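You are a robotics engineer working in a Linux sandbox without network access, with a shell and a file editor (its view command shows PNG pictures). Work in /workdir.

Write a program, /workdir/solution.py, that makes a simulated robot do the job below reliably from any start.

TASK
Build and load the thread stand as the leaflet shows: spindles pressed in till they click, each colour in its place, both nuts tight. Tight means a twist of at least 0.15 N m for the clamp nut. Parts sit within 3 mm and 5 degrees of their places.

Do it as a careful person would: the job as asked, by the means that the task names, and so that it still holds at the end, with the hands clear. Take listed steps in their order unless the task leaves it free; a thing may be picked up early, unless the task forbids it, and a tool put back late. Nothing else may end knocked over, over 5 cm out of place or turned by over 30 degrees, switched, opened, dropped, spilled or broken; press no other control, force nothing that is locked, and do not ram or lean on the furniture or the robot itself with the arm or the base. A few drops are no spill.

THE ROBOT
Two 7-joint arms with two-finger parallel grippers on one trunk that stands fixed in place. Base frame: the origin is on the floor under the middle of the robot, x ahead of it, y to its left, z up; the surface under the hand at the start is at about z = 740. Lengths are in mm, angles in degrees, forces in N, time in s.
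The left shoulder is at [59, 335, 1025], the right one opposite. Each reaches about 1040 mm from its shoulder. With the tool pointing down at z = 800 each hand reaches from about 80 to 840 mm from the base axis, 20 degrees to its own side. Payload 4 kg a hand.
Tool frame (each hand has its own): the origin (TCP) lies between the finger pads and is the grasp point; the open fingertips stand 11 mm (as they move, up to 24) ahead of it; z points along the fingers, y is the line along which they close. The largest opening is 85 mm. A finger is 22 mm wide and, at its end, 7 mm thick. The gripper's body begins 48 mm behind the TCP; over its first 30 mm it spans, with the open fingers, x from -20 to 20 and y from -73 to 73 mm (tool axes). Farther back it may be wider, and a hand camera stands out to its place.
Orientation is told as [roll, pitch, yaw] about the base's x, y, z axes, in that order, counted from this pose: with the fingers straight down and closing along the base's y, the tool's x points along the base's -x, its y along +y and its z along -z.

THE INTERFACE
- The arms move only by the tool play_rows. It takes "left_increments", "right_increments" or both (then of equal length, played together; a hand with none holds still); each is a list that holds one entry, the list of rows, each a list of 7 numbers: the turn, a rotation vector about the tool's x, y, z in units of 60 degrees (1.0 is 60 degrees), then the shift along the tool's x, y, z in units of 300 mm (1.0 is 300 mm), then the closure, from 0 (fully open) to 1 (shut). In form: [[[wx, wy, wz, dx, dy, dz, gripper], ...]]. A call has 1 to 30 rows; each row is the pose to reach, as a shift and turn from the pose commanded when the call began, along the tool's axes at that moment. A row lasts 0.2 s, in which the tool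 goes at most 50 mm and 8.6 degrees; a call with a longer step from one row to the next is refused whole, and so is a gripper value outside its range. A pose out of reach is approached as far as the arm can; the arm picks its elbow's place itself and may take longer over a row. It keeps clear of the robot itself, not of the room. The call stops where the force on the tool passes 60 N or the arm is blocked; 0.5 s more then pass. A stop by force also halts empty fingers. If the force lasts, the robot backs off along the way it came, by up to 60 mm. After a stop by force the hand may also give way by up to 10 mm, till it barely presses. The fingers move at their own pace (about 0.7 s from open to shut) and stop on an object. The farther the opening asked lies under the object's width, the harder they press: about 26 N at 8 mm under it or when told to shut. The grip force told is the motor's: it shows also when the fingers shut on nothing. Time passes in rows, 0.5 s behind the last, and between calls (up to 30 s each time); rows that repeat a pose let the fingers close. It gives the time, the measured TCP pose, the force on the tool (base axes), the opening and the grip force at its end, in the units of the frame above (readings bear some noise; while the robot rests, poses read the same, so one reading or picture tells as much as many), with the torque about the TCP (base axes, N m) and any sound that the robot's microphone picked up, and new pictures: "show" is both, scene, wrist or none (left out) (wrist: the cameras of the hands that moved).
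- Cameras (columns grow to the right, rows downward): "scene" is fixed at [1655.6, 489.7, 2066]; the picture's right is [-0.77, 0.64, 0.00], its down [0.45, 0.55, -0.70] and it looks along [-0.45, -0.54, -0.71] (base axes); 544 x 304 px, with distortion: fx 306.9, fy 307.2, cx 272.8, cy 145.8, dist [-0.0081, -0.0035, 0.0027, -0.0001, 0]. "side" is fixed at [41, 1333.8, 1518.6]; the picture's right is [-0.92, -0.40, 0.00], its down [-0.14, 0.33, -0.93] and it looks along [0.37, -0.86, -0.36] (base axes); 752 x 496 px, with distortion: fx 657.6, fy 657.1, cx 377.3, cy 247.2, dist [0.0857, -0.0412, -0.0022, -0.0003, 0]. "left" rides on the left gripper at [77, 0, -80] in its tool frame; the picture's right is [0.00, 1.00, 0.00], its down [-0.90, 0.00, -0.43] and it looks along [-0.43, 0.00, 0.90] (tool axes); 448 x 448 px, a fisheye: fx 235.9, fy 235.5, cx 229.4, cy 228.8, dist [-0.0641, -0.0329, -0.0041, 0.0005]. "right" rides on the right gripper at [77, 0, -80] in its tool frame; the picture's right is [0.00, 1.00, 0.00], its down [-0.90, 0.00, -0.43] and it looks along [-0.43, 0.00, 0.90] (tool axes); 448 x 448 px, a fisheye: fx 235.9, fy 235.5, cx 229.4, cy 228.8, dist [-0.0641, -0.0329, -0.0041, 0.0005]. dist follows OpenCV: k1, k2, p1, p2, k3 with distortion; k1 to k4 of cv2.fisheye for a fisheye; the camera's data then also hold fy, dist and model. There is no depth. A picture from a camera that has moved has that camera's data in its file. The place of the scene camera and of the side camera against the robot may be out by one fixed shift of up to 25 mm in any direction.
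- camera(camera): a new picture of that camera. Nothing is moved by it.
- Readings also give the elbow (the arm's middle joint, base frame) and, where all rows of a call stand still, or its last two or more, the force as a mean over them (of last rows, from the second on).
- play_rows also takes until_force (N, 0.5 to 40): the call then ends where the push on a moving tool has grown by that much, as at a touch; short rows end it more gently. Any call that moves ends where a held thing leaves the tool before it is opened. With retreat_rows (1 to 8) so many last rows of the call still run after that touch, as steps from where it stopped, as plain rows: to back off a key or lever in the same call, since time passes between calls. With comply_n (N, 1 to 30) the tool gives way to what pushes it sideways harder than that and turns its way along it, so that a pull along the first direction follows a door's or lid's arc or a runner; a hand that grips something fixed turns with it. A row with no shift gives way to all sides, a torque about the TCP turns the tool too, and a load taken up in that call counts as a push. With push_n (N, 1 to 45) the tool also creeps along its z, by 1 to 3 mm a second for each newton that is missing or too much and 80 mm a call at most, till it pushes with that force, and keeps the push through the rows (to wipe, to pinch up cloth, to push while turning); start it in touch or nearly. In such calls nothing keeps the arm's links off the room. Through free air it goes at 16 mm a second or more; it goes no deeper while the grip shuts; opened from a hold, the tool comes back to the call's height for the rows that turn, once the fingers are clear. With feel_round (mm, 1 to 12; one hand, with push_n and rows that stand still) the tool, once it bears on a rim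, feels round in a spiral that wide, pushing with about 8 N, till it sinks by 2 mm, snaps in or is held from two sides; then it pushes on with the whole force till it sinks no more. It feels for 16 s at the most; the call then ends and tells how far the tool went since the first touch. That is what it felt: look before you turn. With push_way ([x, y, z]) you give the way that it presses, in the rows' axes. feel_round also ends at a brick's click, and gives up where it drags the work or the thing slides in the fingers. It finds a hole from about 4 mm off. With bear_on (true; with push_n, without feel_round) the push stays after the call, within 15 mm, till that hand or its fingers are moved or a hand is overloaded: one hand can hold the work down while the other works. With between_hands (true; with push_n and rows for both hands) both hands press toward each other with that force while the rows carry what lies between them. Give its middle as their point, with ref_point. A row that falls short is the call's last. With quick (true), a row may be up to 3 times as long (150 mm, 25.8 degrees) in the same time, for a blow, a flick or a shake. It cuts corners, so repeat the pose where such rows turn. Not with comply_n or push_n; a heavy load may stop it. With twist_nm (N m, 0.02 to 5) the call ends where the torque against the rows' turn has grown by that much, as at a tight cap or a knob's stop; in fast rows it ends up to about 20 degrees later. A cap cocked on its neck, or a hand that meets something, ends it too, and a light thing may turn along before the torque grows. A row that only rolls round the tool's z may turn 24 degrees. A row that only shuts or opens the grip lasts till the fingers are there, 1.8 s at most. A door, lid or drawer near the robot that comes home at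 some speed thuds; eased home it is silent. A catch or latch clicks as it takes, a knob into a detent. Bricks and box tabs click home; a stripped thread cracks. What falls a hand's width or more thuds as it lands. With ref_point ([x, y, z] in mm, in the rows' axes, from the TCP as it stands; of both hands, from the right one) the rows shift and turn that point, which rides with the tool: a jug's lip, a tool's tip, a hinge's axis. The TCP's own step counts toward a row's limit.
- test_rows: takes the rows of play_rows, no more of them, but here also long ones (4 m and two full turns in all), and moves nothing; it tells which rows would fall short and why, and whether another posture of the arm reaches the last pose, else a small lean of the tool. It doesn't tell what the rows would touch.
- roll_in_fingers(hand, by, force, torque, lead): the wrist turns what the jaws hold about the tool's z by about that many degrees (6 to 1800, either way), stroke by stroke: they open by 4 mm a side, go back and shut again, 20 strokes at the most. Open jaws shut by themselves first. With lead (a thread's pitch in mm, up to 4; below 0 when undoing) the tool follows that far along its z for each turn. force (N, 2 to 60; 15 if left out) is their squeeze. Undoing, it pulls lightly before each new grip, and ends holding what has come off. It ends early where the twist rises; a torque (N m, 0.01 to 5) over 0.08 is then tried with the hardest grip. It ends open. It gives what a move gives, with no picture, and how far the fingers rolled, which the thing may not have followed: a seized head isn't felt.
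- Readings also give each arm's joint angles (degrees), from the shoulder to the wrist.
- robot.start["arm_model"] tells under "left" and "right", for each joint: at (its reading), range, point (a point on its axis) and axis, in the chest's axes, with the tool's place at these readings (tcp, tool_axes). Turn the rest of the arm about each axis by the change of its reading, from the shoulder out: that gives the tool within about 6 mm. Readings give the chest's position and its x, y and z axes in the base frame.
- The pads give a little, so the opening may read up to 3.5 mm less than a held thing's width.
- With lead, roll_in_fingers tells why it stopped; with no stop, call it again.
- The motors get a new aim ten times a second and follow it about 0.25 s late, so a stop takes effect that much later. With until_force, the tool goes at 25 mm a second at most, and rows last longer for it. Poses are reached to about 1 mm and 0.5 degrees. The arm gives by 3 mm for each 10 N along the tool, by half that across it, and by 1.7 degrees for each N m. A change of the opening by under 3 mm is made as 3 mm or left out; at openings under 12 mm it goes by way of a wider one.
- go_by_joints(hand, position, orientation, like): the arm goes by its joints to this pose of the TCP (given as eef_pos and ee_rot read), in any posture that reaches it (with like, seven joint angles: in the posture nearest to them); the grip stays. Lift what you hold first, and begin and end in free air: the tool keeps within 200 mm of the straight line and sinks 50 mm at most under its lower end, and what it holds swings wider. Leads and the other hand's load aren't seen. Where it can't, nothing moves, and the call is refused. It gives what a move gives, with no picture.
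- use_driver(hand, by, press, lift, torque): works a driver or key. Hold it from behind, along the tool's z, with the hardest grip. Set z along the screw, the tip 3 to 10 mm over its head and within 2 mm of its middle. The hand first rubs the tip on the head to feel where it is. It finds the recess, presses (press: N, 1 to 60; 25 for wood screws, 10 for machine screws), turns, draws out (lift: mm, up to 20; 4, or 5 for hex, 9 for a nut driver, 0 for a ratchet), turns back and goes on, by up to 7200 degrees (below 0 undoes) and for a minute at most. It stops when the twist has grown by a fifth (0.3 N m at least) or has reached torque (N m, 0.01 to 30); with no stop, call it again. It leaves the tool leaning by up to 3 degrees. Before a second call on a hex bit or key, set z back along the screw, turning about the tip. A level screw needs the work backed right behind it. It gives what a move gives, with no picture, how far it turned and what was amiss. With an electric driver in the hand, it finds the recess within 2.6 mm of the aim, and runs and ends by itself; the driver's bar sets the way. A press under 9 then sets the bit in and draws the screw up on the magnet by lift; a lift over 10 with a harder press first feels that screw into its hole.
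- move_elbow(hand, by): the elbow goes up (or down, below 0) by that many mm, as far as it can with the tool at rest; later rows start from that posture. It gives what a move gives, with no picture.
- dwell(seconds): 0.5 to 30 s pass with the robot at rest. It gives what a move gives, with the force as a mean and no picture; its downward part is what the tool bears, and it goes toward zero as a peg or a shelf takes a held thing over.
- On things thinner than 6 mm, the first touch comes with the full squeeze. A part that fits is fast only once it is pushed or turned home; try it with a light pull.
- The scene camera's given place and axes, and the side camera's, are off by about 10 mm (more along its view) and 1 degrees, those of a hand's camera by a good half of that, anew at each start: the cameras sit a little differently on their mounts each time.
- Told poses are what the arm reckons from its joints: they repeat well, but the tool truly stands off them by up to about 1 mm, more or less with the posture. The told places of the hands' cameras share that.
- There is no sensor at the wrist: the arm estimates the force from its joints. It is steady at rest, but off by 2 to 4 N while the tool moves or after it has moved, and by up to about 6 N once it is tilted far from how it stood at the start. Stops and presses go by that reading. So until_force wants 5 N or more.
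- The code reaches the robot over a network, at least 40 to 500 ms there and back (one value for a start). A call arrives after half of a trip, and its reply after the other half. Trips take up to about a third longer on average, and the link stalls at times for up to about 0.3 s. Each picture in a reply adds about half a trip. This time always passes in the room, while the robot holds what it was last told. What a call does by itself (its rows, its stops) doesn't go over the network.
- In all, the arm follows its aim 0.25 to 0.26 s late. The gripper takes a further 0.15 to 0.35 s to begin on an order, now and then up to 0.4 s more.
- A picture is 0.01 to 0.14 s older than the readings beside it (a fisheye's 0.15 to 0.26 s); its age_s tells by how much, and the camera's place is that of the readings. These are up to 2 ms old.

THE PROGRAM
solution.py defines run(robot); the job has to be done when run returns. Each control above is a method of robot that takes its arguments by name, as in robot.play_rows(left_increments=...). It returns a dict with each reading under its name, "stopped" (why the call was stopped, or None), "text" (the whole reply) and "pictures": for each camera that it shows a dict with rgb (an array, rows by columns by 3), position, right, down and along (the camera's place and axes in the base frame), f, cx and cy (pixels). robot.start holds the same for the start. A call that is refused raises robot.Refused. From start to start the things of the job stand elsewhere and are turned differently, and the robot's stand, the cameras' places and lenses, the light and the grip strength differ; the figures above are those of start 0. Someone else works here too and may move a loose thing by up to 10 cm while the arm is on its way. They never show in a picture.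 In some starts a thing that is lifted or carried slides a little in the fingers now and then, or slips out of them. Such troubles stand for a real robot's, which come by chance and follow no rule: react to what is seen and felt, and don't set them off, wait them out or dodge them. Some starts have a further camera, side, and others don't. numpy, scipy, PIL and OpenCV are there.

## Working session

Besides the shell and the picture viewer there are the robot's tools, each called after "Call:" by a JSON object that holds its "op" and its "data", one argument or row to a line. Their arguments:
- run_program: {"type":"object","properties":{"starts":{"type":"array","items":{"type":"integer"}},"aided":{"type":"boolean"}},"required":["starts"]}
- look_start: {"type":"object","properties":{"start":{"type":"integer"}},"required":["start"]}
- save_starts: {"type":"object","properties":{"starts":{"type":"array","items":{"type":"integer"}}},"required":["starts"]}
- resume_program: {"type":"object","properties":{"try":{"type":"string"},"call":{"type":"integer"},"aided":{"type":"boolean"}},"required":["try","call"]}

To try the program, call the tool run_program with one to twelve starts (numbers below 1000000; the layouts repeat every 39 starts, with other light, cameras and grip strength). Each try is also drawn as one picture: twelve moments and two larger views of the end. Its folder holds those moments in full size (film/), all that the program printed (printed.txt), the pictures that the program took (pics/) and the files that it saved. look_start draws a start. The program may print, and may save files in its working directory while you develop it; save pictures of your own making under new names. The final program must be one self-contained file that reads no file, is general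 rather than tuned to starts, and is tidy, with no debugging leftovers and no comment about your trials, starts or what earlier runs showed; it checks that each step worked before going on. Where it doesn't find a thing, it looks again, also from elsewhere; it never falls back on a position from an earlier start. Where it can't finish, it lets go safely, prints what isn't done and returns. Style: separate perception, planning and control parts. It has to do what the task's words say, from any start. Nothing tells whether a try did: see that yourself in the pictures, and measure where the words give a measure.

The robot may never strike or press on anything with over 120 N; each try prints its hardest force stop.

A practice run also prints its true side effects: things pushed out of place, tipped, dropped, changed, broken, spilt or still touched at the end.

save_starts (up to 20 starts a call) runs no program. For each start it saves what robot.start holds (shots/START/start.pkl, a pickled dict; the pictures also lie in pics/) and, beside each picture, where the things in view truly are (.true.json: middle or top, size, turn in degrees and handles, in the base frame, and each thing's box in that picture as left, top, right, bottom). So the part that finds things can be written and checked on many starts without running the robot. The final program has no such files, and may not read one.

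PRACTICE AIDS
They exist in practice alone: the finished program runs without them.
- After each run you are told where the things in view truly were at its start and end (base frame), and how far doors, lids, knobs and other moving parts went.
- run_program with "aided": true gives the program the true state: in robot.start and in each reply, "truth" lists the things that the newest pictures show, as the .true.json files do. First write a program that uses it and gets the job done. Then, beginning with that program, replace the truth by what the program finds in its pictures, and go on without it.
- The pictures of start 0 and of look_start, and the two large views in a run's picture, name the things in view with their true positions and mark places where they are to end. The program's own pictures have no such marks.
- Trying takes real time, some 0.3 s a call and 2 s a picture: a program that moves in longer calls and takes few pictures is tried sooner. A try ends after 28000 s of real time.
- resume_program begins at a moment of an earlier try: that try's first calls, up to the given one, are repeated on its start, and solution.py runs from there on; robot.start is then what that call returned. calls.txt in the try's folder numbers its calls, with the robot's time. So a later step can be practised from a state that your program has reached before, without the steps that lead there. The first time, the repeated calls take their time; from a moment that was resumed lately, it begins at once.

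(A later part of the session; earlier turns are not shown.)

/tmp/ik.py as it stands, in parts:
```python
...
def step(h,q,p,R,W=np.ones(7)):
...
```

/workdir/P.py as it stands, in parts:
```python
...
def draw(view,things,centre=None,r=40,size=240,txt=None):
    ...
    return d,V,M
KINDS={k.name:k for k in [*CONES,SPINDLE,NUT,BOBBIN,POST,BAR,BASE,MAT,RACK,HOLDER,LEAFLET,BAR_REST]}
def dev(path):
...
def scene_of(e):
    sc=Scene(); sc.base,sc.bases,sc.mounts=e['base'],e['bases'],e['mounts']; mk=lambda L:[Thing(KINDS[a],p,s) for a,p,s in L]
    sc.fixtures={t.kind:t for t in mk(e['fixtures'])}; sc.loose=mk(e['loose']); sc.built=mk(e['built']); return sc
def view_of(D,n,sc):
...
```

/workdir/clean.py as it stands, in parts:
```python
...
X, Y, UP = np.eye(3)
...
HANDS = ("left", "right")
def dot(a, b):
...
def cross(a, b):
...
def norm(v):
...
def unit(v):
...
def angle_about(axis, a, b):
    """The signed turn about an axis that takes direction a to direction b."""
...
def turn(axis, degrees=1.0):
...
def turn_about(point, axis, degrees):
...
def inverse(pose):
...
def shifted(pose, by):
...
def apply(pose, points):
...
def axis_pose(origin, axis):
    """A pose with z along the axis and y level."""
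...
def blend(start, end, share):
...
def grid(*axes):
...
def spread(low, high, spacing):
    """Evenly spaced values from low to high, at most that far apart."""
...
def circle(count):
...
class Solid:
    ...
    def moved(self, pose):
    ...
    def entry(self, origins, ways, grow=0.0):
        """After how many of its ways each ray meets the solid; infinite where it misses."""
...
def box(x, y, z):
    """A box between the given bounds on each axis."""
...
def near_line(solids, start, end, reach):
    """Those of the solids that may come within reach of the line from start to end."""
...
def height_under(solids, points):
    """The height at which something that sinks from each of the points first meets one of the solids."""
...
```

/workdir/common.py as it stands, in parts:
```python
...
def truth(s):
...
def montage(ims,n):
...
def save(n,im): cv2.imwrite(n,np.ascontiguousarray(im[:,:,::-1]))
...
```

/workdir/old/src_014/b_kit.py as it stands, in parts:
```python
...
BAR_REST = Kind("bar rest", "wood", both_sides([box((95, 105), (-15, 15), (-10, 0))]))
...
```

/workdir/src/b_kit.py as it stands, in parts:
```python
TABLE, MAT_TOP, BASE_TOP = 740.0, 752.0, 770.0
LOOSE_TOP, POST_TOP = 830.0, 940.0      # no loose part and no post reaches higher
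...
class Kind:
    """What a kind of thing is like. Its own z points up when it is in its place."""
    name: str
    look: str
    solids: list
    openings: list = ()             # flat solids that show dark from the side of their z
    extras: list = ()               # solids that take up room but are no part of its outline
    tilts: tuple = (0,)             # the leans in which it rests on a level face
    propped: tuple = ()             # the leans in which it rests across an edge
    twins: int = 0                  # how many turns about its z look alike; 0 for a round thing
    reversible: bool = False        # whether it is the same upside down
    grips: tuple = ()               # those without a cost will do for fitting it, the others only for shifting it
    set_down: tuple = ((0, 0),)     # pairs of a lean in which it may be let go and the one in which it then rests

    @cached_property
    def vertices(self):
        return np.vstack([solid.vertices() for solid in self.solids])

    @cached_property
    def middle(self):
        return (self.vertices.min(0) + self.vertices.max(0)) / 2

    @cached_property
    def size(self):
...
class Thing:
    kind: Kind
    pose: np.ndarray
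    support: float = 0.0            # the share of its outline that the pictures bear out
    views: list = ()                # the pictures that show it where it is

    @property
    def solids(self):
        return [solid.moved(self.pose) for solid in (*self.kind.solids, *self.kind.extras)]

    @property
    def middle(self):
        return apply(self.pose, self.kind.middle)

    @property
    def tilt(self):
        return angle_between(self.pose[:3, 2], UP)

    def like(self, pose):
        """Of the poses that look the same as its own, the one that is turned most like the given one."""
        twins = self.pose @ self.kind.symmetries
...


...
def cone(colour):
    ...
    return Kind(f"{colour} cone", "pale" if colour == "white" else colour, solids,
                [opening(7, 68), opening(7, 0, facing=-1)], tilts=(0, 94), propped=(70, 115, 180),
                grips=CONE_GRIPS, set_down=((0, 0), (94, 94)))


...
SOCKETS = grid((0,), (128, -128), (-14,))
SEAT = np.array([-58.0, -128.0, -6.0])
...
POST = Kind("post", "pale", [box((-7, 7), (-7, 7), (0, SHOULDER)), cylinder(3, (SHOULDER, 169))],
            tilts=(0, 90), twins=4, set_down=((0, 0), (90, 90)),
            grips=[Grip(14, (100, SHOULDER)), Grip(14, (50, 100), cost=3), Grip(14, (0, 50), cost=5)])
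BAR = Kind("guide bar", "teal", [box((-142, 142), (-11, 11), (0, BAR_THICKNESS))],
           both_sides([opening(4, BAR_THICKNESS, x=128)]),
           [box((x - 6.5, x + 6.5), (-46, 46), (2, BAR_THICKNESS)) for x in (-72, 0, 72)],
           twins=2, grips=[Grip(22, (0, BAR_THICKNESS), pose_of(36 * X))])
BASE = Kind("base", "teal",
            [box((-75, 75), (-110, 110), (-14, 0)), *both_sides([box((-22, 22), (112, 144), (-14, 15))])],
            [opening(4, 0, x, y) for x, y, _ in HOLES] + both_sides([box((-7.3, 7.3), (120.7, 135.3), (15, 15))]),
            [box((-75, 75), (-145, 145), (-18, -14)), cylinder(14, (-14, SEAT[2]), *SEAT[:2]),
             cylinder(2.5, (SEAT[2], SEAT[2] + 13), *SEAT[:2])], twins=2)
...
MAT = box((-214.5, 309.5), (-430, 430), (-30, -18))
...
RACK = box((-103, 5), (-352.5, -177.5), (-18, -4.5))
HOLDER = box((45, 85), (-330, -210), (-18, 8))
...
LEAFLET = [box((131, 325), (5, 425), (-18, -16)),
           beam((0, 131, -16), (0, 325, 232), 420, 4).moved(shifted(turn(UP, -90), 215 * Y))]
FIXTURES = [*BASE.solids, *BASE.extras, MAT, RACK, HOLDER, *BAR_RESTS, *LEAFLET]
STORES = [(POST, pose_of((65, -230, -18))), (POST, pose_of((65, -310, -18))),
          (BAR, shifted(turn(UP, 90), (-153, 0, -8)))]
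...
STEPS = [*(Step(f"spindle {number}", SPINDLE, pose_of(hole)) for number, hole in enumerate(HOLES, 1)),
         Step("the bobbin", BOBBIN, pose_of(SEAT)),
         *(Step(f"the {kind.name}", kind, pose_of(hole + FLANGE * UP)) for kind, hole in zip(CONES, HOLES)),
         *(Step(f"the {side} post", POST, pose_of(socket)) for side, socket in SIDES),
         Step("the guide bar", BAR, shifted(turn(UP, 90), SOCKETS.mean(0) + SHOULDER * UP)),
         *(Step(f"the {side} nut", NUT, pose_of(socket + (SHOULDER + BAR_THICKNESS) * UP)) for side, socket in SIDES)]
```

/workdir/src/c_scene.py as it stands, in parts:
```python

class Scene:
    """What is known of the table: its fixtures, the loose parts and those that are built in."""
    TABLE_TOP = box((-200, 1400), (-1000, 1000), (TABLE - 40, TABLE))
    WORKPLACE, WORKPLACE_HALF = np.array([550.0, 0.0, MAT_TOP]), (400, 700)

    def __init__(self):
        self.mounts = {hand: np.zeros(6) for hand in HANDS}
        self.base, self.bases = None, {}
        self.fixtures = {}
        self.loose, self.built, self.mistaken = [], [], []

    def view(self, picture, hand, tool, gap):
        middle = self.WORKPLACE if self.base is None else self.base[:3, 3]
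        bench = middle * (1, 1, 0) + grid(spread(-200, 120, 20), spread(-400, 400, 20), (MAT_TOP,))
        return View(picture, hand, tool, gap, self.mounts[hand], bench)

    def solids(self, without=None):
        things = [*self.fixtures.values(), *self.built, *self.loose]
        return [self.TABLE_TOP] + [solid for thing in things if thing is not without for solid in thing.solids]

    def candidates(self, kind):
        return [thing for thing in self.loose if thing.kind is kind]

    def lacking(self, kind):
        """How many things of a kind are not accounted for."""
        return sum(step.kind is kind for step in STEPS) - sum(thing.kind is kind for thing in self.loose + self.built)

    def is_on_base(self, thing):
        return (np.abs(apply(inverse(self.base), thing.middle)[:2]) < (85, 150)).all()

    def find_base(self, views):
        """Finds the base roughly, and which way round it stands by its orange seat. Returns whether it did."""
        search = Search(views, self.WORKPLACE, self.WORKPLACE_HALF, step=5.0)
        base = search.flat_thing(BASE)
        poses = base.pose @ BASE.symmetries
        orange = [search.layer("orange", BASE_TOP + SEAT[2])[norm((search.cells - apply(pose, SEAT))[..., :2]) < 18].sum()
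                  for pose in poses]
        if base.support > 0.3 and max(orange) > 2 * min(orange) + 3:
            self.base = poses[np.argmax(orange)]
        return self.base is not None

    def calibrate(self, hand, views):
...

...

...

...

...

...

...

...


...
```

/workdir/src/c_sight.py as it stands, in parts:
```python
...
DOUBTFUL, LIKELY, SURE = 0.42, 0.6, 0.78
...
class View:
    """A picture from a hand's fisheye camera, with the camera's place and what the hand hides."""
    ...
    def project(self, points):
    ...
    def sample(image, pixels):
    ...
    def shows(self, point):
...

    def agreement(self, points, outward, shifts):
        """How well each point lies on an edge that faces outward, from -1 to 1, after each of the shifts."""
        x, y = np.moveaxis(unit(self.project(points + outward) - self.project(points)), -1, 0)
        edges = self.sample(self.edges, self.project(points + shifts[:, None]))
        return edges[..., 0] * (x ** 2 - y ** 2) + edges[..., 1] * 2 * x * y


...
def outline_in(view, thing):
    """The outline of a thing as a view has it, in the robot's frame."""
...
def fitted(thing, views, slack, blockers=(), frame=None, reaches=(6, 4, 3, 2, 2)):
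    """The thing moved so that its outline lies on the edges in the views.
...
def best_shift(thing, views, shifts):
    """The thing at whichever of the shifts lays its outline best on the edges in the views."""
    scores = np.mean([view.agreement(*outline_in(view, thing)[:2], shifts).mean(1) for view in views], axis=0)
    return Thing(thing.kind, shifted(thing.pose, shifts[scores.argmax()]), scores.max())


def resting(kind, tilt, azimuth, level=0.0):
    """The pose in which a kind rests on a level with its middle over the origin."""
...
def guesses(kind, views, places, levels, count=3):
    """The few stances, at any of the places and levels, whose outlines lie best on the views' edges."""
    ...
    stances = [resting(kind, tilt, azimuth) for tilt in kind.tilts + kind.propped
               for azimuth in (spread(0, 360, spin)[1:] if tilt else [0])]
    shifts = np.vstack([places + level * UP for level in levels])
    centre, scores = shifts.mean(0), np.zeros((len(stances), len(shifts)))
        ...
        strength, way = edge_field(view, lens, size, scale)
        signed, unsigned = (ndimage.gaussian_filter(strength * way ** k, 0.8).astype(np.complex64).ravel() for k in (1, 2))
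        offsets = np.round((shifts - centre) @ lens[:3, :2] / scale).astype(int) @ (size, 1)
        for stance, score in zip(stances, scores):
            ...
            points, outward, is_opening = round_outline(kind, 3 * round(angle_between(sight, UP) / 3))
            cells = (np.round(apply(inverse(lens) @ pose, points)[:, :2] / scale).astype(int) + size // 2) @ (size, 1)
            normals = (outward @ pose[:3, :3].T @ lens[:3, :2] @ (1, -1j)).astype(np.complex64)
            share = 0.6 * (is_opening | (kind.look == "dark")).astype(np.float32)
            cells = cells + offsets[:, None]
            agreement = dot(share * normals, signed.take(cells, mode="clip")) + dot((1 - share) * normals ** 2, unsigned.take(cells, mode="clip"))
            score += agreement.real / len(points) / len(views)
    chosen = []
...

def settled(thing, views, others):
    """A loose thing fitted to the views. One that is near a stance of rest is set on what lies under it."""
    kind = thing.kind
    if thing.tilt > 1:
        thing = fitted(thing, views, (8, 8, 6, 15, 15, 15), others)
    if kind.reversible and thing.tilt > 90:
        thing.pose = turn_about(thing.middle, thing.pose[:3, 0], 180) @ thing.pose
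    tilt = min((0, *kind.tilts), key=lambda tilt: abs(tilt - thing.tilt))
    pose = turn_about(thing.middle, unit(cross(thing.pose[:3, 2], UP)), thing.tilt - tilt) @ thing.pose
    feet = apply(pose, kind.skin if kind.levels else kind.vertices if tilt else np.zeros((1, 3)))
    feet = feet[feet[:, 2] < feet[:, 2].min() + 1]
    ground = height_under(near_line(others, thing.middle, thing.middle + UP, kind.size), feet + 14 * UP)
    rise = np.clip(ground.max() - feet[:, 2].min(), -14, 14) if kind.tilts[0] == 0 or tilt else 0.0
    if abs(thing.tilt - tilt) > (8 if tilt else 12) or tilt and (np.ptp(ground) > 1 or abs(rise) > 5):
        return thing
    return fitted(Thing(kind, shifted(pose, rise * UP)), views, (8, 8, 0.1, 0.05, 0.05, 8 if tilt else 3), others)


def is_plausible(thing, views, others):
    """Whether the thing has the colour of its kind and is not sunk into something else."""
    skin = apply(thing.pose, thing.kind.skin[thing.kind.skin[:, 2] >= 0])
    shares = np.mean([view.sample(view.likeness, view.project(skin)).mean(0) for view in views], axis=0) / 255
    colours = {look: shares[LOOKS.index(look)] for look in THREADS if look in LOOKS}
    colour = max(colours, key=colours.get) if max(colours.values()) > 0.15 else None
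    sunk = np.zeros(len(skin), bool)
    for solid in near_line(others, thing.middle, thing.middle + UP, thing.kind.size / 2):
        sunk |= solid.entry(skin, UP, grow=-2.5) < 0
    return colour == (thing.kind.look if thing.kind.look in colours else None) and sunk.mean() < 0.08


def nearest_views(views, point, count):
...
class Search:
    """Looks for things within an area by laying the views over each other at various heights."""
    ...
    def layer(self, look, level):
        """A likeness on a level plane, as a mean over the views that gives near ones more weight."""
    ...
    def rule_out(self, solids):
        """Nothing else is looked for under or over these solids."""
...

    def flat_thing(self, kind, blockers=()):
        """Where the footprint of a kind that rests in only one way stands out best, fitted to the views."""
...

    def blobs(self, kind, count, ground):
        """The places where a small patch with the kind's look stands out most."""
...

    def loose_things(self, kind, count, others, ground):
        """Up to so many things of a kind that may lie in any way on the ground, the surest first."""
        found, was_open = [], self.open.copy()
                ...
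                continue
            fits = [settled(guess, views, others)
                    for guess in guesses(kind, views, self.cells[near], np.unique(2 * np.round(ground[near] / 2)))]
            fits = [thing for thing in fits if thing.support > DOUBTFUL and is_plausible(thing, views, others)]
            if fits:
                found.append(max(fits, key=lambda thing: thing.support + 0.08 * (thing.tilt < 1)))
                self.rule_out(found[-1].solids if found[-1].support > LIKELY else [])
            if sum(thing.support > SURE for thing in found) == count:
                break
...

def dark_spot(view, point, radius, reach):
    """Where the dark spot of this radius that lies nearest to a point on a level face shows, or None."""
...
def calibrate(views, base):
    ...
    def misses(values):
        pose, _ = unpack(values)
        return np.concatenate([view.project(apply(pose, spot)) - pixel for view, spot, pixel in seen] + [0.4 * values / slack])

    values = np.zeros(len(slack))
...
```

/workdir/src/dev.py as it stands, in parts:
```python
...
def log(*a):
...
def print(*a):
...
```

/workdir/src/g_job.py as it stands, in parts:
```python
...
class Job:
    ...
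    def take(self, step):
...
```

```bash
cd /workdir && python3 - <<'E'
p='src/b_kit.py'; s=open(p).read()
s=s.replace("tilts=(0, 94), propped=(70, 115, 180),","tilts=(0, 94, 180), propped=(70, 115),")
s=s.replace('''    @cached_property
    def skin(self):''','''    @property
    def is_long(self):
        return self.size > 100

    @cached_property
    def skin(self):''')
open(p,'w').write(s)

p='src/c_sight.py'; s=open(p).read()
s=s.replace('''    def agreement(self, points, outward, shifts):
        """How well each point lies on an edge that faces outward, from -1 to 1, after each of the shifts."""
        x, y = np.moveaxis(unit(self.project(points + outward) - self.project(points)), -1, 0)
        edges = self.sample(self.edges, self.project(points + shifts[:, None]))
        return edges[..., 0] * (x ** 2 - y ** 2) + edges[..., 1] * 2 * x * y
''','''    def agreement(self, points, along):
        """How well each point lies on an edge that runs along a direction, from -1 to 1."""
        pixels = self.project(points)
        x, y = np.moveaxis(unit(self.project(points + along) - pixels), -1, 0)
        edges = self.sample(self.edges, pixels)
        return edges[..., 0] * (y ** 2 - x ** 2) - edges[..., 1] * 2 * x * y
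''')
s=s.replace('''    scores = np.mean([view.agreement(*outline_in(view, thing)[:2], shifts).mean(1) for view in views], axis=0)
''','''    scores = np.zeros(len(shifts))
    for view in views:
        points, outward, _ = outline_in(view, thing)
        scores += view.agreement(points + shifts[:, None], cross(outward, unit(points - view.eye))).mean(1) / len(views)
''')
s=s.replace("(spread(0, 360, spin)[1:] if tilt else [0])","(spread(0, 360, spin)[1:] if tilt % 180 else [0])")
s=s.replace('''        signed, unsigned = (ndimage.gaussian_filter(strength * way ** k, 0.8).astype(np.complex64).ravel() for k in (1, 2))
''','''        signed, unsigned = (np.complex64(ndimage.gaussian_filter(strength * way ** k, 0.8)).ravel() for k in (1, 2))
''')
s=s.replace('''            cells = (np.round(apply(inverse(lens) @ pose, points)[:, :2] / scale).astype(int) + size // 2) @ (size, 1)
''','''            cells = np.round(apply(inverse(lens) @ pose, points)[:, :2] / scale).astype(int) + size // 2
            cells = cells @ (size, 1) + offsets[:, None]
''')
s=s.replace('''            cells = cells + offsets[:, None]
            agreement = dot(share * normals, signed.take(cells, mode="clip")) + dot((1 - share) * normals ** 2, unsigned.take(cells, mode="clip"))
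''','''            agreement = (dot(share * normals, signed.take(cells, mode="clip"))
                         + dot((1 - share) * normals ** 2, unsigned.take(cells, mode="clip")))
''')
a=s.index('def settled('); b=s.index('def is_plausible')
s=s[:a]+'''def settled(thing, views, others):
    """A loose thing fitted to the views. A round one that is near a stance of rest is set on what lies under it."""
    kind, free, level = thing.kind, (8, 8, 6, 15, 15, 15), (8, 8, 0.1, 0.05, 0.05, 8)
    if kind.is_long:
        return fitted(thing, views, free if thing.tilt > 1 else level, others)
    if thing.tilt > 1:
        thing = fitted(thing, views, free, others)
    if kind.reversible and thing.tilt > 90:
        thing.pose = turn_about(thing.middle, thing.pose[:3, 0], 180) @ thing.pose
    tilt = min(kind.tilts, key=lambda tilt: abs(tilt - thing.tilt))
    pose = turn_about(thing.middle, unit(cross(thing.pose[:3, 2], UP)), thing.tilt - tilt) @ thing.pose
    feet = apply(pose, kind.vertices if tilt else np.zeros((1, 3)))
    feet = feet[feet[:, 2] < feet[:, 2].min() + 1]
    ground = height_under(near_line(others, thing.middle, thing.middle + UP, kind.size), feet + 14 * UP)
    rise = np.clip(ground.max() - feet[:, 2].min(), -14, 14)
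    if abs(thing.tilt - tilt) > (8 if tilt else 12) or tilt and (np.ptp(ground) > 1 or abs(rise) > 5):
        return thing
    return fitted(Thing(kind, shifted(pose, rise * UP)), views, level, others)


def sunk_in(solids, points, depth):
    """The share of the points that lie so deep within one of the solids."""
    near = near_line(solids, points.mean(0), points.mean(0) + UP, norm(np.ptp(points, axis=0)) / 2 - depth + 3)
    return np.mean(np.any([solid.entry(points, UP, grow=-depth) < 0 for solid in near], axis=0))


'''+s[b:]
s=s.replace('''    sunk = np.zeros(len(skin), bool)
    for solid in near_line(others, thing.middle, thing.middle + UP, thing.kind.size / 2):
        sunk |= solid.entry(skin, UP, grow=-2.5) < 0
    return colour == (thing.kind.look if thing.kind.look in colours else None) and sunk.mean() < 0.08
''','''    return colour == (thing.kind.look if thing.kind.look in colours else None) and sunk_in(others, skin, 2.5) < 0.08


def likeliest(things, views, others):
    """Of several guesses at a thing, the one that fits the views best, or None."""
    fits = [settled(thing, views, others) for thing in things]
    fits = [thing for thing in fits if thing.support > DOUBTFUL and is_plausible(thing, views, others)]
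    return max(fits, key=lambda thing: thing.support + 0.08 * (thing.tilt < 1), default=None)
''')
a=s.index('    def flat_thing('); b=s.index('    def blobs(')
s=s[:a]+'''    def footprint(self, kind, level):
        """An upright thing on a level, where its footprint stands out best, fitted to the views."""
        half, options = int(kind.size / 2 / self.step) + 6, []
        for azimuth in spread(0, 360 / kind.twins, 150 * self.step / kind.size)[1:]:
            stance, inside = turn(UP, azimuth), np.zeros((2 * half + 1,) * 2, np.uint8)
            for solid in kind.solids:
                corners = apply(stance, solid.vertices())[:, 1::-1] / self.step + half
                cv2.fillConvexPoly(inside, cv2.convexHull(np.round(16 * corners).astype(np.int32)), 1, shift=4)
            rim = inside - cv2.erode(inside, np.ones((7, 7)))
            around = cv2.dilate(inside, np.ones((7, 7))) - inside
            score = cv2.filter2D(self.layer(kind.look, level), -1, rim / rim.sum() - around / around.sum(),
                                 borderType=cv2.BORDER_CONSTANT)
            options.append((score.max(), shifted(stance, self.cells.reshape(-1, 3)[score.argmax()] + level * UP)))
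        thing = Thing(kind, max(options, key=lambda option: option[0])[1])
        return fitted(thing, self.views, (8, 8, 0.5, 0.05, 0.05, 3), reaches=(8, 6, 4, 3, 2, 2))

'''+s[b:]
s=s.replace('''    def loose_things(self, kind, count, others, ground):
        """Up to so many things of a kind that may lie in any way on the ground, the surest first."""''','''    def round_things(self, kind, count, others, ground):
        """Up to so many things of a kind that may lie in any way on the ground, the surest first."""''')
s=s.replace('''            fits = [settled(guess, views, others)
                    for guess in guesses(kind, views, self.cells[near], np.unique(2 * np.round(ground[near] / 2)))]
            fits = [thing for thing in fits if thing.support > DOUBTFUL and is_plausible(thing, views, others)]
            if fits:
                found.append(max(fits, key=lambda thing: thing.support + 0.08 * (thing.tilt < 1)))
                self.rule_out(found[-1].solids if found[-1].support > LIKELY else [])
''','''            thing = likeliest(guesses(kind, views, self.cells[near], ground[near]), views, others)
            if thing:
                found.append(thing)
                self.rule_out(thing.solids if thing.support > LIKELY else [])
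''')
s=s.replace("    shifts = np.vstack([places + level * UP for level in levels])","    shifts = np.vstack([places + level * UP for level in np.unique(2 * np.round(levels / 2))])")
s=s.replace('''def dark_spot(''','''def straight_edges(view, views, others):
    """The long straight edges in a view that the other views place off all that is known.

    Each is given by how well those views agree on it, and by its two ends in space.
    """
    corner, side = np.r_[view.eye[:2] - 250, MAT_TOP], np.arange(500)
    red = view.sample(view.image, view.project(corner + grid(side, side, (0,)).reshape(500, 500, 3)))[..., 0]
    lines = cv2.createLineSegmentDetector().detect(np.uint8(np.clip(150 + 90 * np.log(red + 0.1), 0, 255)))[0]
    heights = spread(TABLE, min(POST_TOP, view.eye[2] - 60), 3.5)
    shares = (view.eye[2] - grid(heights, heights)[..., None]) / (view.eye[2] - MAT_TOP)
    for line in [] if lines is None else lines.reshape(-1, 2, 2):
        on_mat = corner + np.c_[line[:, ::-1], (0, 0)]
        seconds = nearest_views([other for other in views if other is not view], on_mat.mean(0), 3)
        if norm(line[1] - line[0]) > 30 and len(seconds) > 1 and view.shows(on_mat.mean(0)):
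            ends = view.eye + shares * (on_mat - view.eye)
            points = np.linspace(ends[:, 0], ends[:, 1], 10, axis=1)
            along = unit(ends[:, 1:] - ends[:, :1])
            scores = np.mean([other.agreement(points, along).mean(1) for other in seconds], axis=0)
            if sunk_in(others, points[scores.argmax()], -4.0) < 0.5:
                yield scores.max(), *ends[scores.argmax()]


def long_thing(kind, views, others):
    """A long thing that may lie or lean in any way, found by its straight edges, or None."""
    edges = [edge for view in views for edge in straight_edges(view, views, others)]
    lying, options = resting(kind, kind.tilts[-1], 0), []
    thickness = apply(lying, kind.vertices)[:, 2].max()
    for _, start, end in sorted(edges, key=lambda edge: -edge[0] * norm(edge[2] - edge[1]) ** 0.5)[:12]:
        leeway = max(kind.size - norm(end - start), 0) / 2 + 12
        shifts = grid(spread(-leeway, leeway, 3), spread(-12, 12, 2), (-thickness, -thickness / 2))
        for way in (end - start, start - end):
            frame = axis_pose((start + end) / 2, way) @ turn(Y, -90)
            near = nearest_views(views, frame[:3, 3], 3)
            options.append(best_shift(Thing(kind, frame @ lying), near, shifts @ frame[:3, :3].T))
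    fits = []
    for thing in sorted(options, key=lambda thing: -thing.support)[:6]:
        near = nearest_views(views, thing.middle, 4)
        fits += [likeliest([fitted(thing, near, (8, 8, 6, 5, 5, 5), others)], near, others)] if near else []
    return max(filter(None, fits), key=lambda thing: thing.support, default=None)


def dark_spot(''')
s=s.replace('''        return np.concatenate([view.project(apply(pose, spot)) - pixel for view, spot, pixel in seen] + [0.4 * values / slack])
''','''        offsets = [view.project(apply(pose, spot)) - pixel for view, spot, pixel in seen]
        return np.concatenate([*offsets, 0.4 * values / slack])
''')
open(p,'w').write(s)

open('src/c_scene.py','w').write('''

class Scene:
    """What is known of the table: the base with its fixtures, the loose parts and those that are built in."""
    TABLE_TOP = box((-200, 1400), (-1000, 1000), (TABLE - 40, TABLE))
    WORKPLACE, WORKPLACE_HALF = np.array([550.0, 0.0, MAT_TOP]), (400, 700)

    def __init__(self):
        self.mounts = {hand: np.zeros(6) for hand in HANDS}
        self.base, self.bases = None, {}
        self.loose, self.built = [], []

    def view(self, picture, hand, tool, gap):
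        middle = self.WORKPLACE if self.base is None else self.base[:3, 3]
        bench = middle * (1, 1, 0) + grid(spread(-200, 120, 20), spread(-400, 400, 20), (MAT_TOP,))
        return View(picture, hand, tool, gap, self.mounts[hand], bench)

    def placed(self, fixtures):
        return [] if self.base is None else [solid.moved(self.base) for solid in fixtures]

    def solids(self, *without):
        things = [thing for thing in self.built + self.loose if thing not in without]
        return [self.TABLE_TOP, *self.placed(FIXTURES), *(solid for thing in things for solid in thing.solids)]

    def candidates(self, kind):
        return [thing for thing in self.loose if thing.kind is kind]

    def lacking(self, kind):
        """How many things of a kind are not accounted for."""
        return sum(step.kind is kind for step in STEPS) - sum(thing.kind is kind for thing in self.loose + self.built)

    def is_on_base(self, thing):
        return (np.abs(apply(inverse(self.base), thing.middle)[:2]) < (85, 150)).all()

    def _base_in(self, views):
        """The base's pose by its outline, and which way round it stands by its orange seat, or None."""
        base = Search(views, self.WORKPLACE, self.WORKPLACE_HALF, step=5.0).footprint(BASE, BASE_TOP)
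        poses = base.pose @ BASE.symmetries
        orange = [max(np.mean(view.sample(view.image, view.project(apply(pose, SEAT + 10 * circle(12)))) @ (1, 0, -1))
                      for view in views) for pose in poses]
        return poses[np.argmax(orange)] if base.support > 0.3 and np.ptp(orange) > 0.12 else None

    def _rebase(self, base):
        """Takes a new pose of the base; all that is on its mat goes along."""
        for thing in self.loose + self.built:
            thing.pose, thing.views = base @ inverse(self.base) @ thing.pose, []
        self.base = base

    def find_base(self, views):
        """Finds the base roughly. Returns whether it did. The long parts are looked for first in their stores."""
        self.base = self._base_in(views)
        if self.base is not None:
            self.loose = [Thing(kind, self.base @ pose) for kind, pose in STORES]
        return self.base is not None

    def calibrate(self, hand, views):
        """Finds how a hand's camera is mounted and where that hand has the base. Returns whether it did."""
        result = calibrate([view for view in views if view.hand == hand], self.base)
        if result:
            self.bases[hand], self.mounts[hand] = result
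            self._rebase(blend(self.bases[hand], self.base, 0.5 * (len(self.bases) - 1)))
        return bool(result)

    def follow_base(self, views):
        """Notes from one hand's views if the mat has been moved."""
        base, before = self._base_in(views), self.bases[views[0].hand]
        if base is not None and norm(apply(base, SOCKETS) - apply(before, SOCKETS)).max() > 2.5:
            motion = base @ inverse(before)
            self.bases = {hand: motion @ pose for hand, pose in self.bases.items()}
            self._rebase(motion @ self.base)

    def find_parts(self, views, kinds, centre, half, shunned=(), least=DOUBTFUL):
        """Looks within an area, outside the shunned solids, for what is lacking of these kinds. Returns that."""
        search, known = Search(views, centre, half), len(self.loose)
        search.rule_out([*shunned, *self.placed([HOLDER, *LEAFLET])])
        for thing in self.loose + self.built:
            search.rule_out(thing.solids if thing.middle[2] < LOOSE_TOP + 20 else [])
        floors = [self.TABLE_TOP, *self.placed([MAT, RACK, BASE.solids[0]])]
        ground = height_under(floors, search.cells + POST_TOP * UP)
        for kind in filter(self.lacking, kinds):
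            found = ([long_thing(kind, views, self.solids())] if kind.is_long
                     else search.round_things(kind, self.lacking(kind), self.solids(), ground))
            for thing in (thing for thing in found if thing and thing.support > least):
                self.loose.append(thing)
                search.rule_out(thing.solids if thing.support > LIKELY else [])
        return self.loose[known:]

    def recheck(self, thing, view):
        """Fits a loose thing to a fresh view as well. Returns whether that bears it out."""
        others, views = self.solids(thing), [view, *thing.views[:3]]
        options = [settled(thing, views, others)]
        if options[0].support < SURE and not thing.kind.is_long:
            places = thing.middle * (1, 1, 0) + grid(spread(-15, 15, 2.5), spread(-15, 15, 2.5), (0,))
            options += guesses(thing.kind, views, places, height_under(others, places[::6] + thing.middle[2] * UP))
        seen = likeliest(options, views, others)
        seen = seen and fitted(seen, [view], (2, 2, 0.1, 0.05, 0.05, 0.05), others, reaches=(3, 2, 2))
        if seen and seen.support > DOUBTFUL:
            thing.pose, thing.support, thing.views = seen.pose, seen.support, views
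        return view in thing.views

    def shows_in_place(self, thing, views):
        """Whether the views show a part where it is meant to be."""
        seen = fitted(thing, views, (1.5, 1.5, 1.5, 1, 1, 1), self.solids(thing))
        return seen.support > DOUBTFUL and norm(seen.middle - thing.middle) < 3.5
''')
E
python3 - <<'E'
import re
s=open('/workdir/P.py').read()
s=s.replace("BASE,MAT,RACK,HOLDER,LEAFLET,BAR_REST]","BASE]").replace("    sc.fixtures={t.kind:t for t in mk(e['fixtures'])}; sc.loose","    sc.loose")
open('/workdir/P.py','w').write(s)
E
cd /workdir; export OMP_NUM_THREADS=1; cat > t23.py <<'E'
from P import *
# base finding on the first view(s) of each start, and following it later
for s in (0,2,3,5,6,9,12,13,17,20,21,31):
    D=dev(s); out=[]
    for n in ([0] if s not in(2,31) else range(len(D['views']))):
        sc=Scene(); v=view_of(D,n,sc); t=time.time(); r=sc.find_base([v]); out.append(r and (sc.base[:3,3].round(0).tolist(),round(angle_about(UP,X,sc.base[:3,0]))))
    bar=[t for t in truth(s) if 'bar' in t['name']][0]
    print(s,np.array(bar['centre'])+[153,0,4],out,'%.1f'%(time.time()-t))
E
timeout 500 python3 t23.py
```

```text
0 [505. -65. 770.] [([499.0, -64.0, 770.0], 0)] 0.3
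2 [605. -65. 770.] [([598.0, -74.0, 770.0], 0), ([595.0, -77.0, 770.0], 1), False, ([606.0, -75.0, 770.0], 0), ([591.0, -72.0, 770.0], 0)] 0.2
3 [505. -65. 770.] [([502.0, -54.0, 770.0], 0)] 0.2
5 [ 505. -115.  770.] [([503.0, -107.0, 770.0], 0)] 0.2
6 [505. -15. 770.] [([501.0, -16.0, 770.0], -1)] 0.2
9 [555.  35. 770.] [([548.0, 34.0, 770.0], 0)] 0.2
12 [505. -15. 770.] [([511.0, -17.0, 770.0], 1)] 0.2
13 [555.  85. 770.] [([546.0, 87.0, 770.0], 0)] 0.2
17 [555. -65. 770.] [([553.0, -64.0, 770.0], 0)] 0.2
20 [555.  35. 770.] [([554.0, 37.0, 770.0], 0)] 0.2
21 [605. -15. 770.] [([596.0, -21.0, 770.0], 0)] 0.2
31 [605. -65. 770.] [([610.0, -64.0, 770.0], 0), ([607.0, -67.0, 770.0], 0), False, ([608.0, -67.0, 770.0], 0), ([611.0, -65.0, 770.0], 1)] 0.2
```

```bash
cd /workdir; export OMP_NUM_THREADS=1; sed -i 's/SEAT + 10 \* circle(12)/SEAT + 12 * circle(12)/' src/c_scene.py
cat >> P.py <<'E'
NAMES={'spindle':'cone spindle','bobbin':'spare bobbin','nut':'clamp nut','guide bar':'thread guide bar','post':'square post'}
def true_of(thing,truth):
    n=NAMES.get(thing.kind.name,thing.kind.name.replace('cone','mini cone')); T=[t for t in truth or [] if t['name']==n]
    return min(T,key=lambda t:norm(thing.middle-t['centre'])) if T else None
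def err(thing,truth):
    t=true_of(thing,truth)
    return 'no truth' if t is None else '%s tilt %s/%.0f'%((np.array(t['centre'])-thing.middle).round(1).tolist(),t['tilt'],thing.tilt)
E
cat > t24.py <<'E'
from P import *
# all rechecks
for s in sys.argv[1:]:
    D=dev(int(s)); S=[]
    for e in D['events']:
        if e['name']=='recheck':
            sc=scene_of(e); th=sc.loose[e['index']]; v=view_of(D,e['views'][0],sc); th.views=[view_of(D,k,sc) for k in e['earlier']]; m=th.middle; before=err(th,v.truth); tb=true_of(th,v.truth)
            t=time.time(); r=sc.recheck(th,v); t=time.time()-t; tr=true_of(th,v.truth); S.append(th.support if r else 0)
            bad=tr and (norm(th.middle-tr['centre'])>2.8 or min(abs(tr['tilt']-th.tilt),abs(180-tr['tilt']-th.tilt))>3)
            if not r or bad or th.support<0.6: print(s,v.n,th.kind.name,r,'%.2f'%th.support,'before',before,'after',err(th,v.truth),'%.1fs'%t)
        if e['name']=='in_place':
            sc=scene_of(e); th=sc.built[e['index']]; V=[view_of(D,k,sc) for k in e['views']]
            seen=fitted(th,V,(1.5,1.5,1.5,1,1,1),sc.solids(th))
            if seen.support<0.6 or norm(seen.middle-th.middle)>2.5: print('   in place',s,V[0].n,th.kind.name,'%.2f'%seen.support,(seen.middle-th.middle).round(1))
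    print('==',s,len(S),np.median(S).round(2))
E
(timeout 500 python3 t24.py 0 3 5 6 9 > tmp/a.txt &  timeout 500 python3 t24.py 12 13 17 20 21 > tmp/b.txt; wait); cat tmp/a.txt tmp/b.txt
```

```text
0 61 spindle True 0.98 before [-4.7, -0.5, -0.3] tilt 38/39 after [-1.0, -1.0, 5.3] tilt 38/40 0.1s
0 94 post False 0.00 before [-1.6, -1.0, -0.2] tilt 0/0 after [-1.6, -1.0, -0.2] tilt 0/0 0.1s
0 97 post False 0.00 before [-1.5, -1.0, -0.2] tilt 0/0 after [-1.5, -1.0, -0.2] tilt 0/0 0.1s
0 100 guide bar True 0.61 before [-0.0, -0.7, -2.1] tilt 0/0 after [-1.0, -6.0, -2.1] tilt 0/0 0.3s
0 103 nut True 0.58 before no truth after no truth 0.3s
0 106 nut True 0.57 before no truth after no truth 0.3s
== 0 27 0.88
3 58 spindle False 0.95 before [0.5, 0.6, -0.8] tilt 121/120 after [0.5, 0.6, -0.8] tilt 121/120 0.2s
3 80 green cone True 0.60 before [-0.4, 0.4, 0.1] tilt 0/0 after [-0.3, 0.4, -0.2] tilt 0/0 0.5s
3 89 post False 0.00 before [-0.0, 1.1, -0.8] tilt 0/0 after [-0.0, 1.1, -0.8] tilt 0/0 0.1s
3 98 post False 0.00 before [-0.0, 1.1, -0.8] tilt 0/0 after [-0.0, 1.1, -0.8] tilt 0/0 0.1s
3 102 post False 0.72 before [80.6, 1.2, -64.8] tilt 102/0 after [80.6, 1.2, -64.8] tilt 102/0 0.1s
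3 150 post True 0.88 before [18.4, 0.2, -7.9] tilt 102/90 after [18.5, -0.1, -6.2] tilt 102/78 0.3s
3 151 post True 0.90 before [18.1, 0.1, -6.2] tilt 102/78 after [18.2, -0.1, -5.2] tilt 102/78 0.3s
3 155 post True 0.83 before [15.2, -0.0, -4.2] tilt 102/78 after [18.2, 0.2, -4.3] tilt 102/78 0.1s
3 159 post True 0.92 before [15.6, 3.1, -4.5] tilt 103/78 after [18.5, -0.1, -5.0] tilt 103/78 0.1s
3 163 post True 0.60 before [21.5, -0.6, -4.9] tilt 102/78 after [19.8, 0.6, -1.4] tilt 102/80 0.1s
3 167 post True 0.87 before [13.7, 5.1, -4.7] tilt 103/78 after [17.4, 2.0, -5.1] tilt 103/77 0.1s
== 3 30 0.86
5 51 bobbin True 0.81 before [-0.2, 0.4, -1.8] tilt 43/37 after [-0.5, -0.0, 1.5] tilt 43/33 0.4s
5 52 bobbin True 0.95 before [-0.5, 0.3, 1.8] tilt 43/32 after [-0.3, 0.3, 1.2] tilt 43/30 0.3s
5 69 blue cone True 0.83 before [4.4, -1.8, -0.8] tilt 94/94 after [1.1, 3.0, -1.2] tilt 94/94 0.3s
5 73 blue cone True 0.82 before [2.2, 6.1, -0.9] tilt 94/94 after [2.0, 3.1, -1.1] tilt 94/94 0.2s
5 85 post False 0.00 before [-1.0, 0.2, -1.0] tilt 0/0 after [-1.0, 0.2, -1.0] tilt 0/0 0.1s
5 88 post False 0.00 before [-0.9, 0.2, -1.0] tilt 0/0 after [-0.9, 0.2, -1.0] tilt 0/0 0.1s
== 5 23 0.87
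6 89 post False 0.00 before [0.2, -1.4, -0.6] tilt 0/0 after [0.2, -1.4, -0.6] tilt 0/0 0.1s
6 92 post False 0.00 before [0.2, -1.4, -0.6] tilt 0/0 after [0.2, -1.4, -0.6] tilt 0/0 0.1s
6 99 guide bar True 0.94 before [-0.9, -7.8, -6.1] tilt 0/0 after [-0.2, -9.0, -6.1] tilt 0/0 0.2s
6 102 nut True 0.52 before no truth after no truth 0.3s
6 105 nut False 0.61 before no truth after no truth 0.2s
== 6 28 0.88
9 92 post False 0.00 before [-0.8, -0.6, -1.0] tilt 0/0 after [-0.8, -0.6, -1.0] tilt 0/0 0.1s
9 95 post False 0.00 before [-0.8, -0.6, -1.0] tilt 0/0 after [-0.8, -0.6, -1.0] tilt 0/0 0.1s
== 9 29 0.95
12 101 post False 0.00 before [0.8, 0.7, -1.4] tilt 0/0 after [0.8, 0.7, -1.4] tilt 0/0 0.1s
   in place 12 103 post 0.59 [-0.  -0.2 -0. ]
12 104 post False 0.00 before [1.1, 0.7, -1.4] tilt 0/0 after [1.1, 0.7, -1.4] tilt 0/0 0.1s
12 107 guide bar True 0.85 before [1.5, 1.1, -2.2] tilt 0/0 after [1.2, 2.6, -2.2] tilt 0/0 0.3s
== 12 29 0.88
13 35 spindle False 0.90 before [21.3, 10.3, -6.9] tilt 106/83 after [21.3, 10.3, -6.9] tilt 106/83 0.2s
13 39 spindle False 0.95 before [95.0, 0.3, -0.5] tilt 106/106 after [95.0, 0.3, -0.5] tilt 106/106 0.4s
13 48 spindle False 0.79 before [-46.4, 39.2, -0.5] tilt 106/106 after [-46.4, 39.2, -0.5] tilt 106/106 0.4s
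== 13 10 0.9
17 28 spindle False 0.80 before [-2.2, 3.8, 2.2] tilt 79/75 after [-2.2, 3.8, 2.2] tilt 79/75 0.1s
17 58 spindle True 0.90 before [-1.5, 5.1, 4.6] tilt 79/75 after [-2.6, 0.6, 4.5] tilt 79/80 0.3s
17 65 bobbin False 0.68 before [-37.4, 245.9, -11.9] tilt 90/57 after [-37.4, 245.9, -11.9] tilt 90/57 0.3s
17 69 bobbin True 0.60 before [-33.3, 238.0, -12.4] tilt 90/82 after [-32.9, 237.5, -12.7] tilt 90/82 0.4s
17 74 bobbin False 0.65 before [-34.9, 327.6, -13.2] tilt 90/80 after [-34.9, 327.6, -13.2] tilt 90/80 0.3s
17 78 bobbin True 0.49 before [-33.2, 310.0, -12.4] tilt 90/90 after [-33.0, 309.4, -12.3] tilt 90/90 0.4s
17 83 bobbin False 0.53 before [-31.1, 301.2, -12.4] tilt 90/90 after [-31.1, 301.2, -12.4] tilt 90/90 0.4s
17 88 bobbin False 0.54 before [-33.2, 243.2, -12.4] tilt 90/90 after [-33.2, 243.2, -12.4] tilt 90/90 0.4s
17 92 bobbin False 0.58 before [-164.4, 163.1, -11.2] tilt 90/89 after [-164.4, 163.1, -11.2] tilt 90/89 0.3s
17 96 bobbin False 0.59 before [-37.0, 251.7, -11.9] tilt 90/46 after [-37.0, 251.7, -11.9] tilt 90/46 0.3s
17 100 bobbin False 0.54 before [-33.1, 307.9, -12.4] tilt 90/90 after [-33.1, 307.9, -12.4] tilt 90/90 0.4s
17 104 bobbin True 0.54 before [-33.5, 243.1, -12.4] tilt 90/90 after [-32.3, 243.1, -12.3] tilt 90/90 0.4s
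== 17 23 0.72
20 74 post False 0.00 before [-1.3, -0.8, -1.0] tilt 0/0 after [-1.3, -0.8, -1.0] tilt 0/0 0.1s
20 77 post False 0.00 before [-1.2, -0.8, -1.0] tilt 0/0 after [-1.2, -0.8, -1.0] tilt 0/0 0.1s
20 80 guide bar True 0.93 before [-0.1, -0.6, -1.8] tilt 0/0 after [-1.5, -2.3, -1.7] tilt 0/0 0.4s
20 90 nut True 0.44 before no truth after no truth 0.4s
== 20 25 0.89
21 24 spindle False 0.95 before [-5.6, -45.2, -0.6] tilt 106/106 after [-5.6, -45.2, -0.6] tilt 106/106 0.5s
== 21 2 0.49
```

```bash
cd /workdir; export OMP_NUM_THREADS=1; python3 - <<'E'
p='src/c_sight.py'; s=open(p).read()
s=s.replace('''    if abs(thing.tilt - tilt) > (8 if tilt else 12) or tilt and (np.ptp(ground) > 1 or abs(rise) > 5):
        return thing
    return fitted(Thing(kind, shifted(pose, rise * UP)), views, level, others)
''','''    if abs(thing.tilt - tilt) > 12 or tilt and np.ptp(ground) > 1:
        return thing
    sight = unit(views[0].eye - thing.middle)
    at_rest = fitted(Thing(kind, shifted(pose, rise * sight / max(sight[2], 0.5))), views, level, others)
    return at_rest if not tilt or at_rest.support > thing.support - 0.12 else thing
''')
s=s.replace("thing.kind.skin[thing.kind.skin[:, 2] >= 0]","thing.kind.skin[thing.kind.skin[:, 2] >= thing.kind.plugged]")
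open(p,'w').write(s)
p='src/b_kit.py'; s=open(p).read()
s=s.replace('''    twins: int = 0 ''','''    plugged: float = 0.0            # up to which height of its own it goes into a hole
    twins: int = 0 ''')
s=s.replace("tilts=(0, 90), twins=4,","tilts=(0, 90), plugged=29, twins=4,")
open(p,'w').write(s)
E
cat > t18.py <<'E'
from P import *
# replays rechecks: t18.py start:view ...
ims=[]
for a in sys.argv[1:]:
    s,n=map(int,a.split(':')); D=dev(s); e=[e for e in D['events'] if e['name']=='recheck' and e['views'][0]==n][0]
    sc=scene_of(e); th=sc.loose[e['index']]; v=view_of(D,n,sc); th.views=[view_of(D,k,sc) for k in e['earlier']]; earlier=list(th.views)
    if th.kind is BAR and D['path'].count('014'): th.pose=sc.base@STORES[2][1]; th.views=[]
    old=Thing(th.kind,th.pose.copy()); others=sc.solids(th); V=[v]+th.views[:3]
    seen=settled(th,V,others); one=fitted(seen,[v],(2,2,.1,.05,.05,.05),others,reaches=(3,2,2))
    print(a,th.kind.name,e['earlier'],'support',round(seen.support,2),round(one.support,2),is_plausible(seen,V,others),err(old,v.truth),'>',err(seen,v.truth),'->',sc.recheck(th,v),err(th,v.truth))
    r=200 if th.kind.is_long else 50
    ims+=[draw(v,[old],r=r,size=300,txt=a),draw(v,[seen],old.middle,r=r,size=300)]
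    ims+=[draw(earlier[0],[seen],old.middle,r=r*.6,size=300)] if earlier else [ims[-1]*0]
save('v/a.png',montage(ims,6 if len(ims)>9 else 3))
E
python3 t18.py 0:61 3:58 17:28 17:58 5:51 5:69 0:103 20:90 0:100 12:107
```

```text
0:61 spindle [60] support 0.94 0.98 True [-4.7, -0.5, -0.3] tilt 38/39 > [-1.3, -0.8, 5.0] tilt 38/39 -> True [-1.0, -1.0, 5.3] tilt 38/40
3:58 spindle [4, 6, 5, 3] support 0.81 0.4 True [0.5, 0.6, -0.8] tilt 121/120 > [0.6, 0.7, -0.6] tilt 121/120 -> False [0.5, 0.6, -0.8] tilt 121/120
17:28 spindle [27] support 0.84 0.82 False [-2.2, 3.8, 2.2] tilt 79/75 > [-3.9, 1.3, 7.9] tilt 79/82 -> False [-2.2, 3.8, 2.2] tilt 79/75
17:58 spindle [31] support 0.41 0.44 True [-1.5, 5.1, 4.6] tilt 79/75 > [-0.0, 2.6, 3.6] tilt 79/78 -> True [-2.6, 0.6, 4.5] tilt 79/80
5:51 bobbin [9, 8, 11, 10] support 0.66 0.78 True [-0.2, 0.4, -1.8] tilt 43/37 > [-0.5, 0.2, 0.9] tilt 43/37 -> True [-0.5, -0.0, 1.5] tilt 43/33
5:69 blue cone [68] support 0.69 0.82 True [4.4, -1.8, -0.8] tilt 94/94 > [-0.4, 1.0, -1.0] tilt 94/94 -> True [1.0, 2.8, -0.9] tilt 94/94
0:103 nut [5, 3, 2, 1] support 0.72 0.58 True no truth > no truth -> True no truth
20:90 nut [89, 87, 88] support 0.54 0.43 True no truth > no truth -> True no truth
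0:100 guide bar [15, 19, 16, 20] support 0.99 0.99 True [-0.7, -0.6, 0.3] tilt 0/0 > [-1.6, -2.6, 0.3] tilt 0/0 -> True [-1.6, -2.5, 0.3] tilt 0/0
12:107 guide bar [15, 19, 16, 20] support 0.99 0.99 True [0.5, -0.0, -0.4] tilt 0/0 > [1.2, 0.6, -0.4] tilt 0/0 -> True [1.2, 0.6, -0.4] tilt 0/0
```

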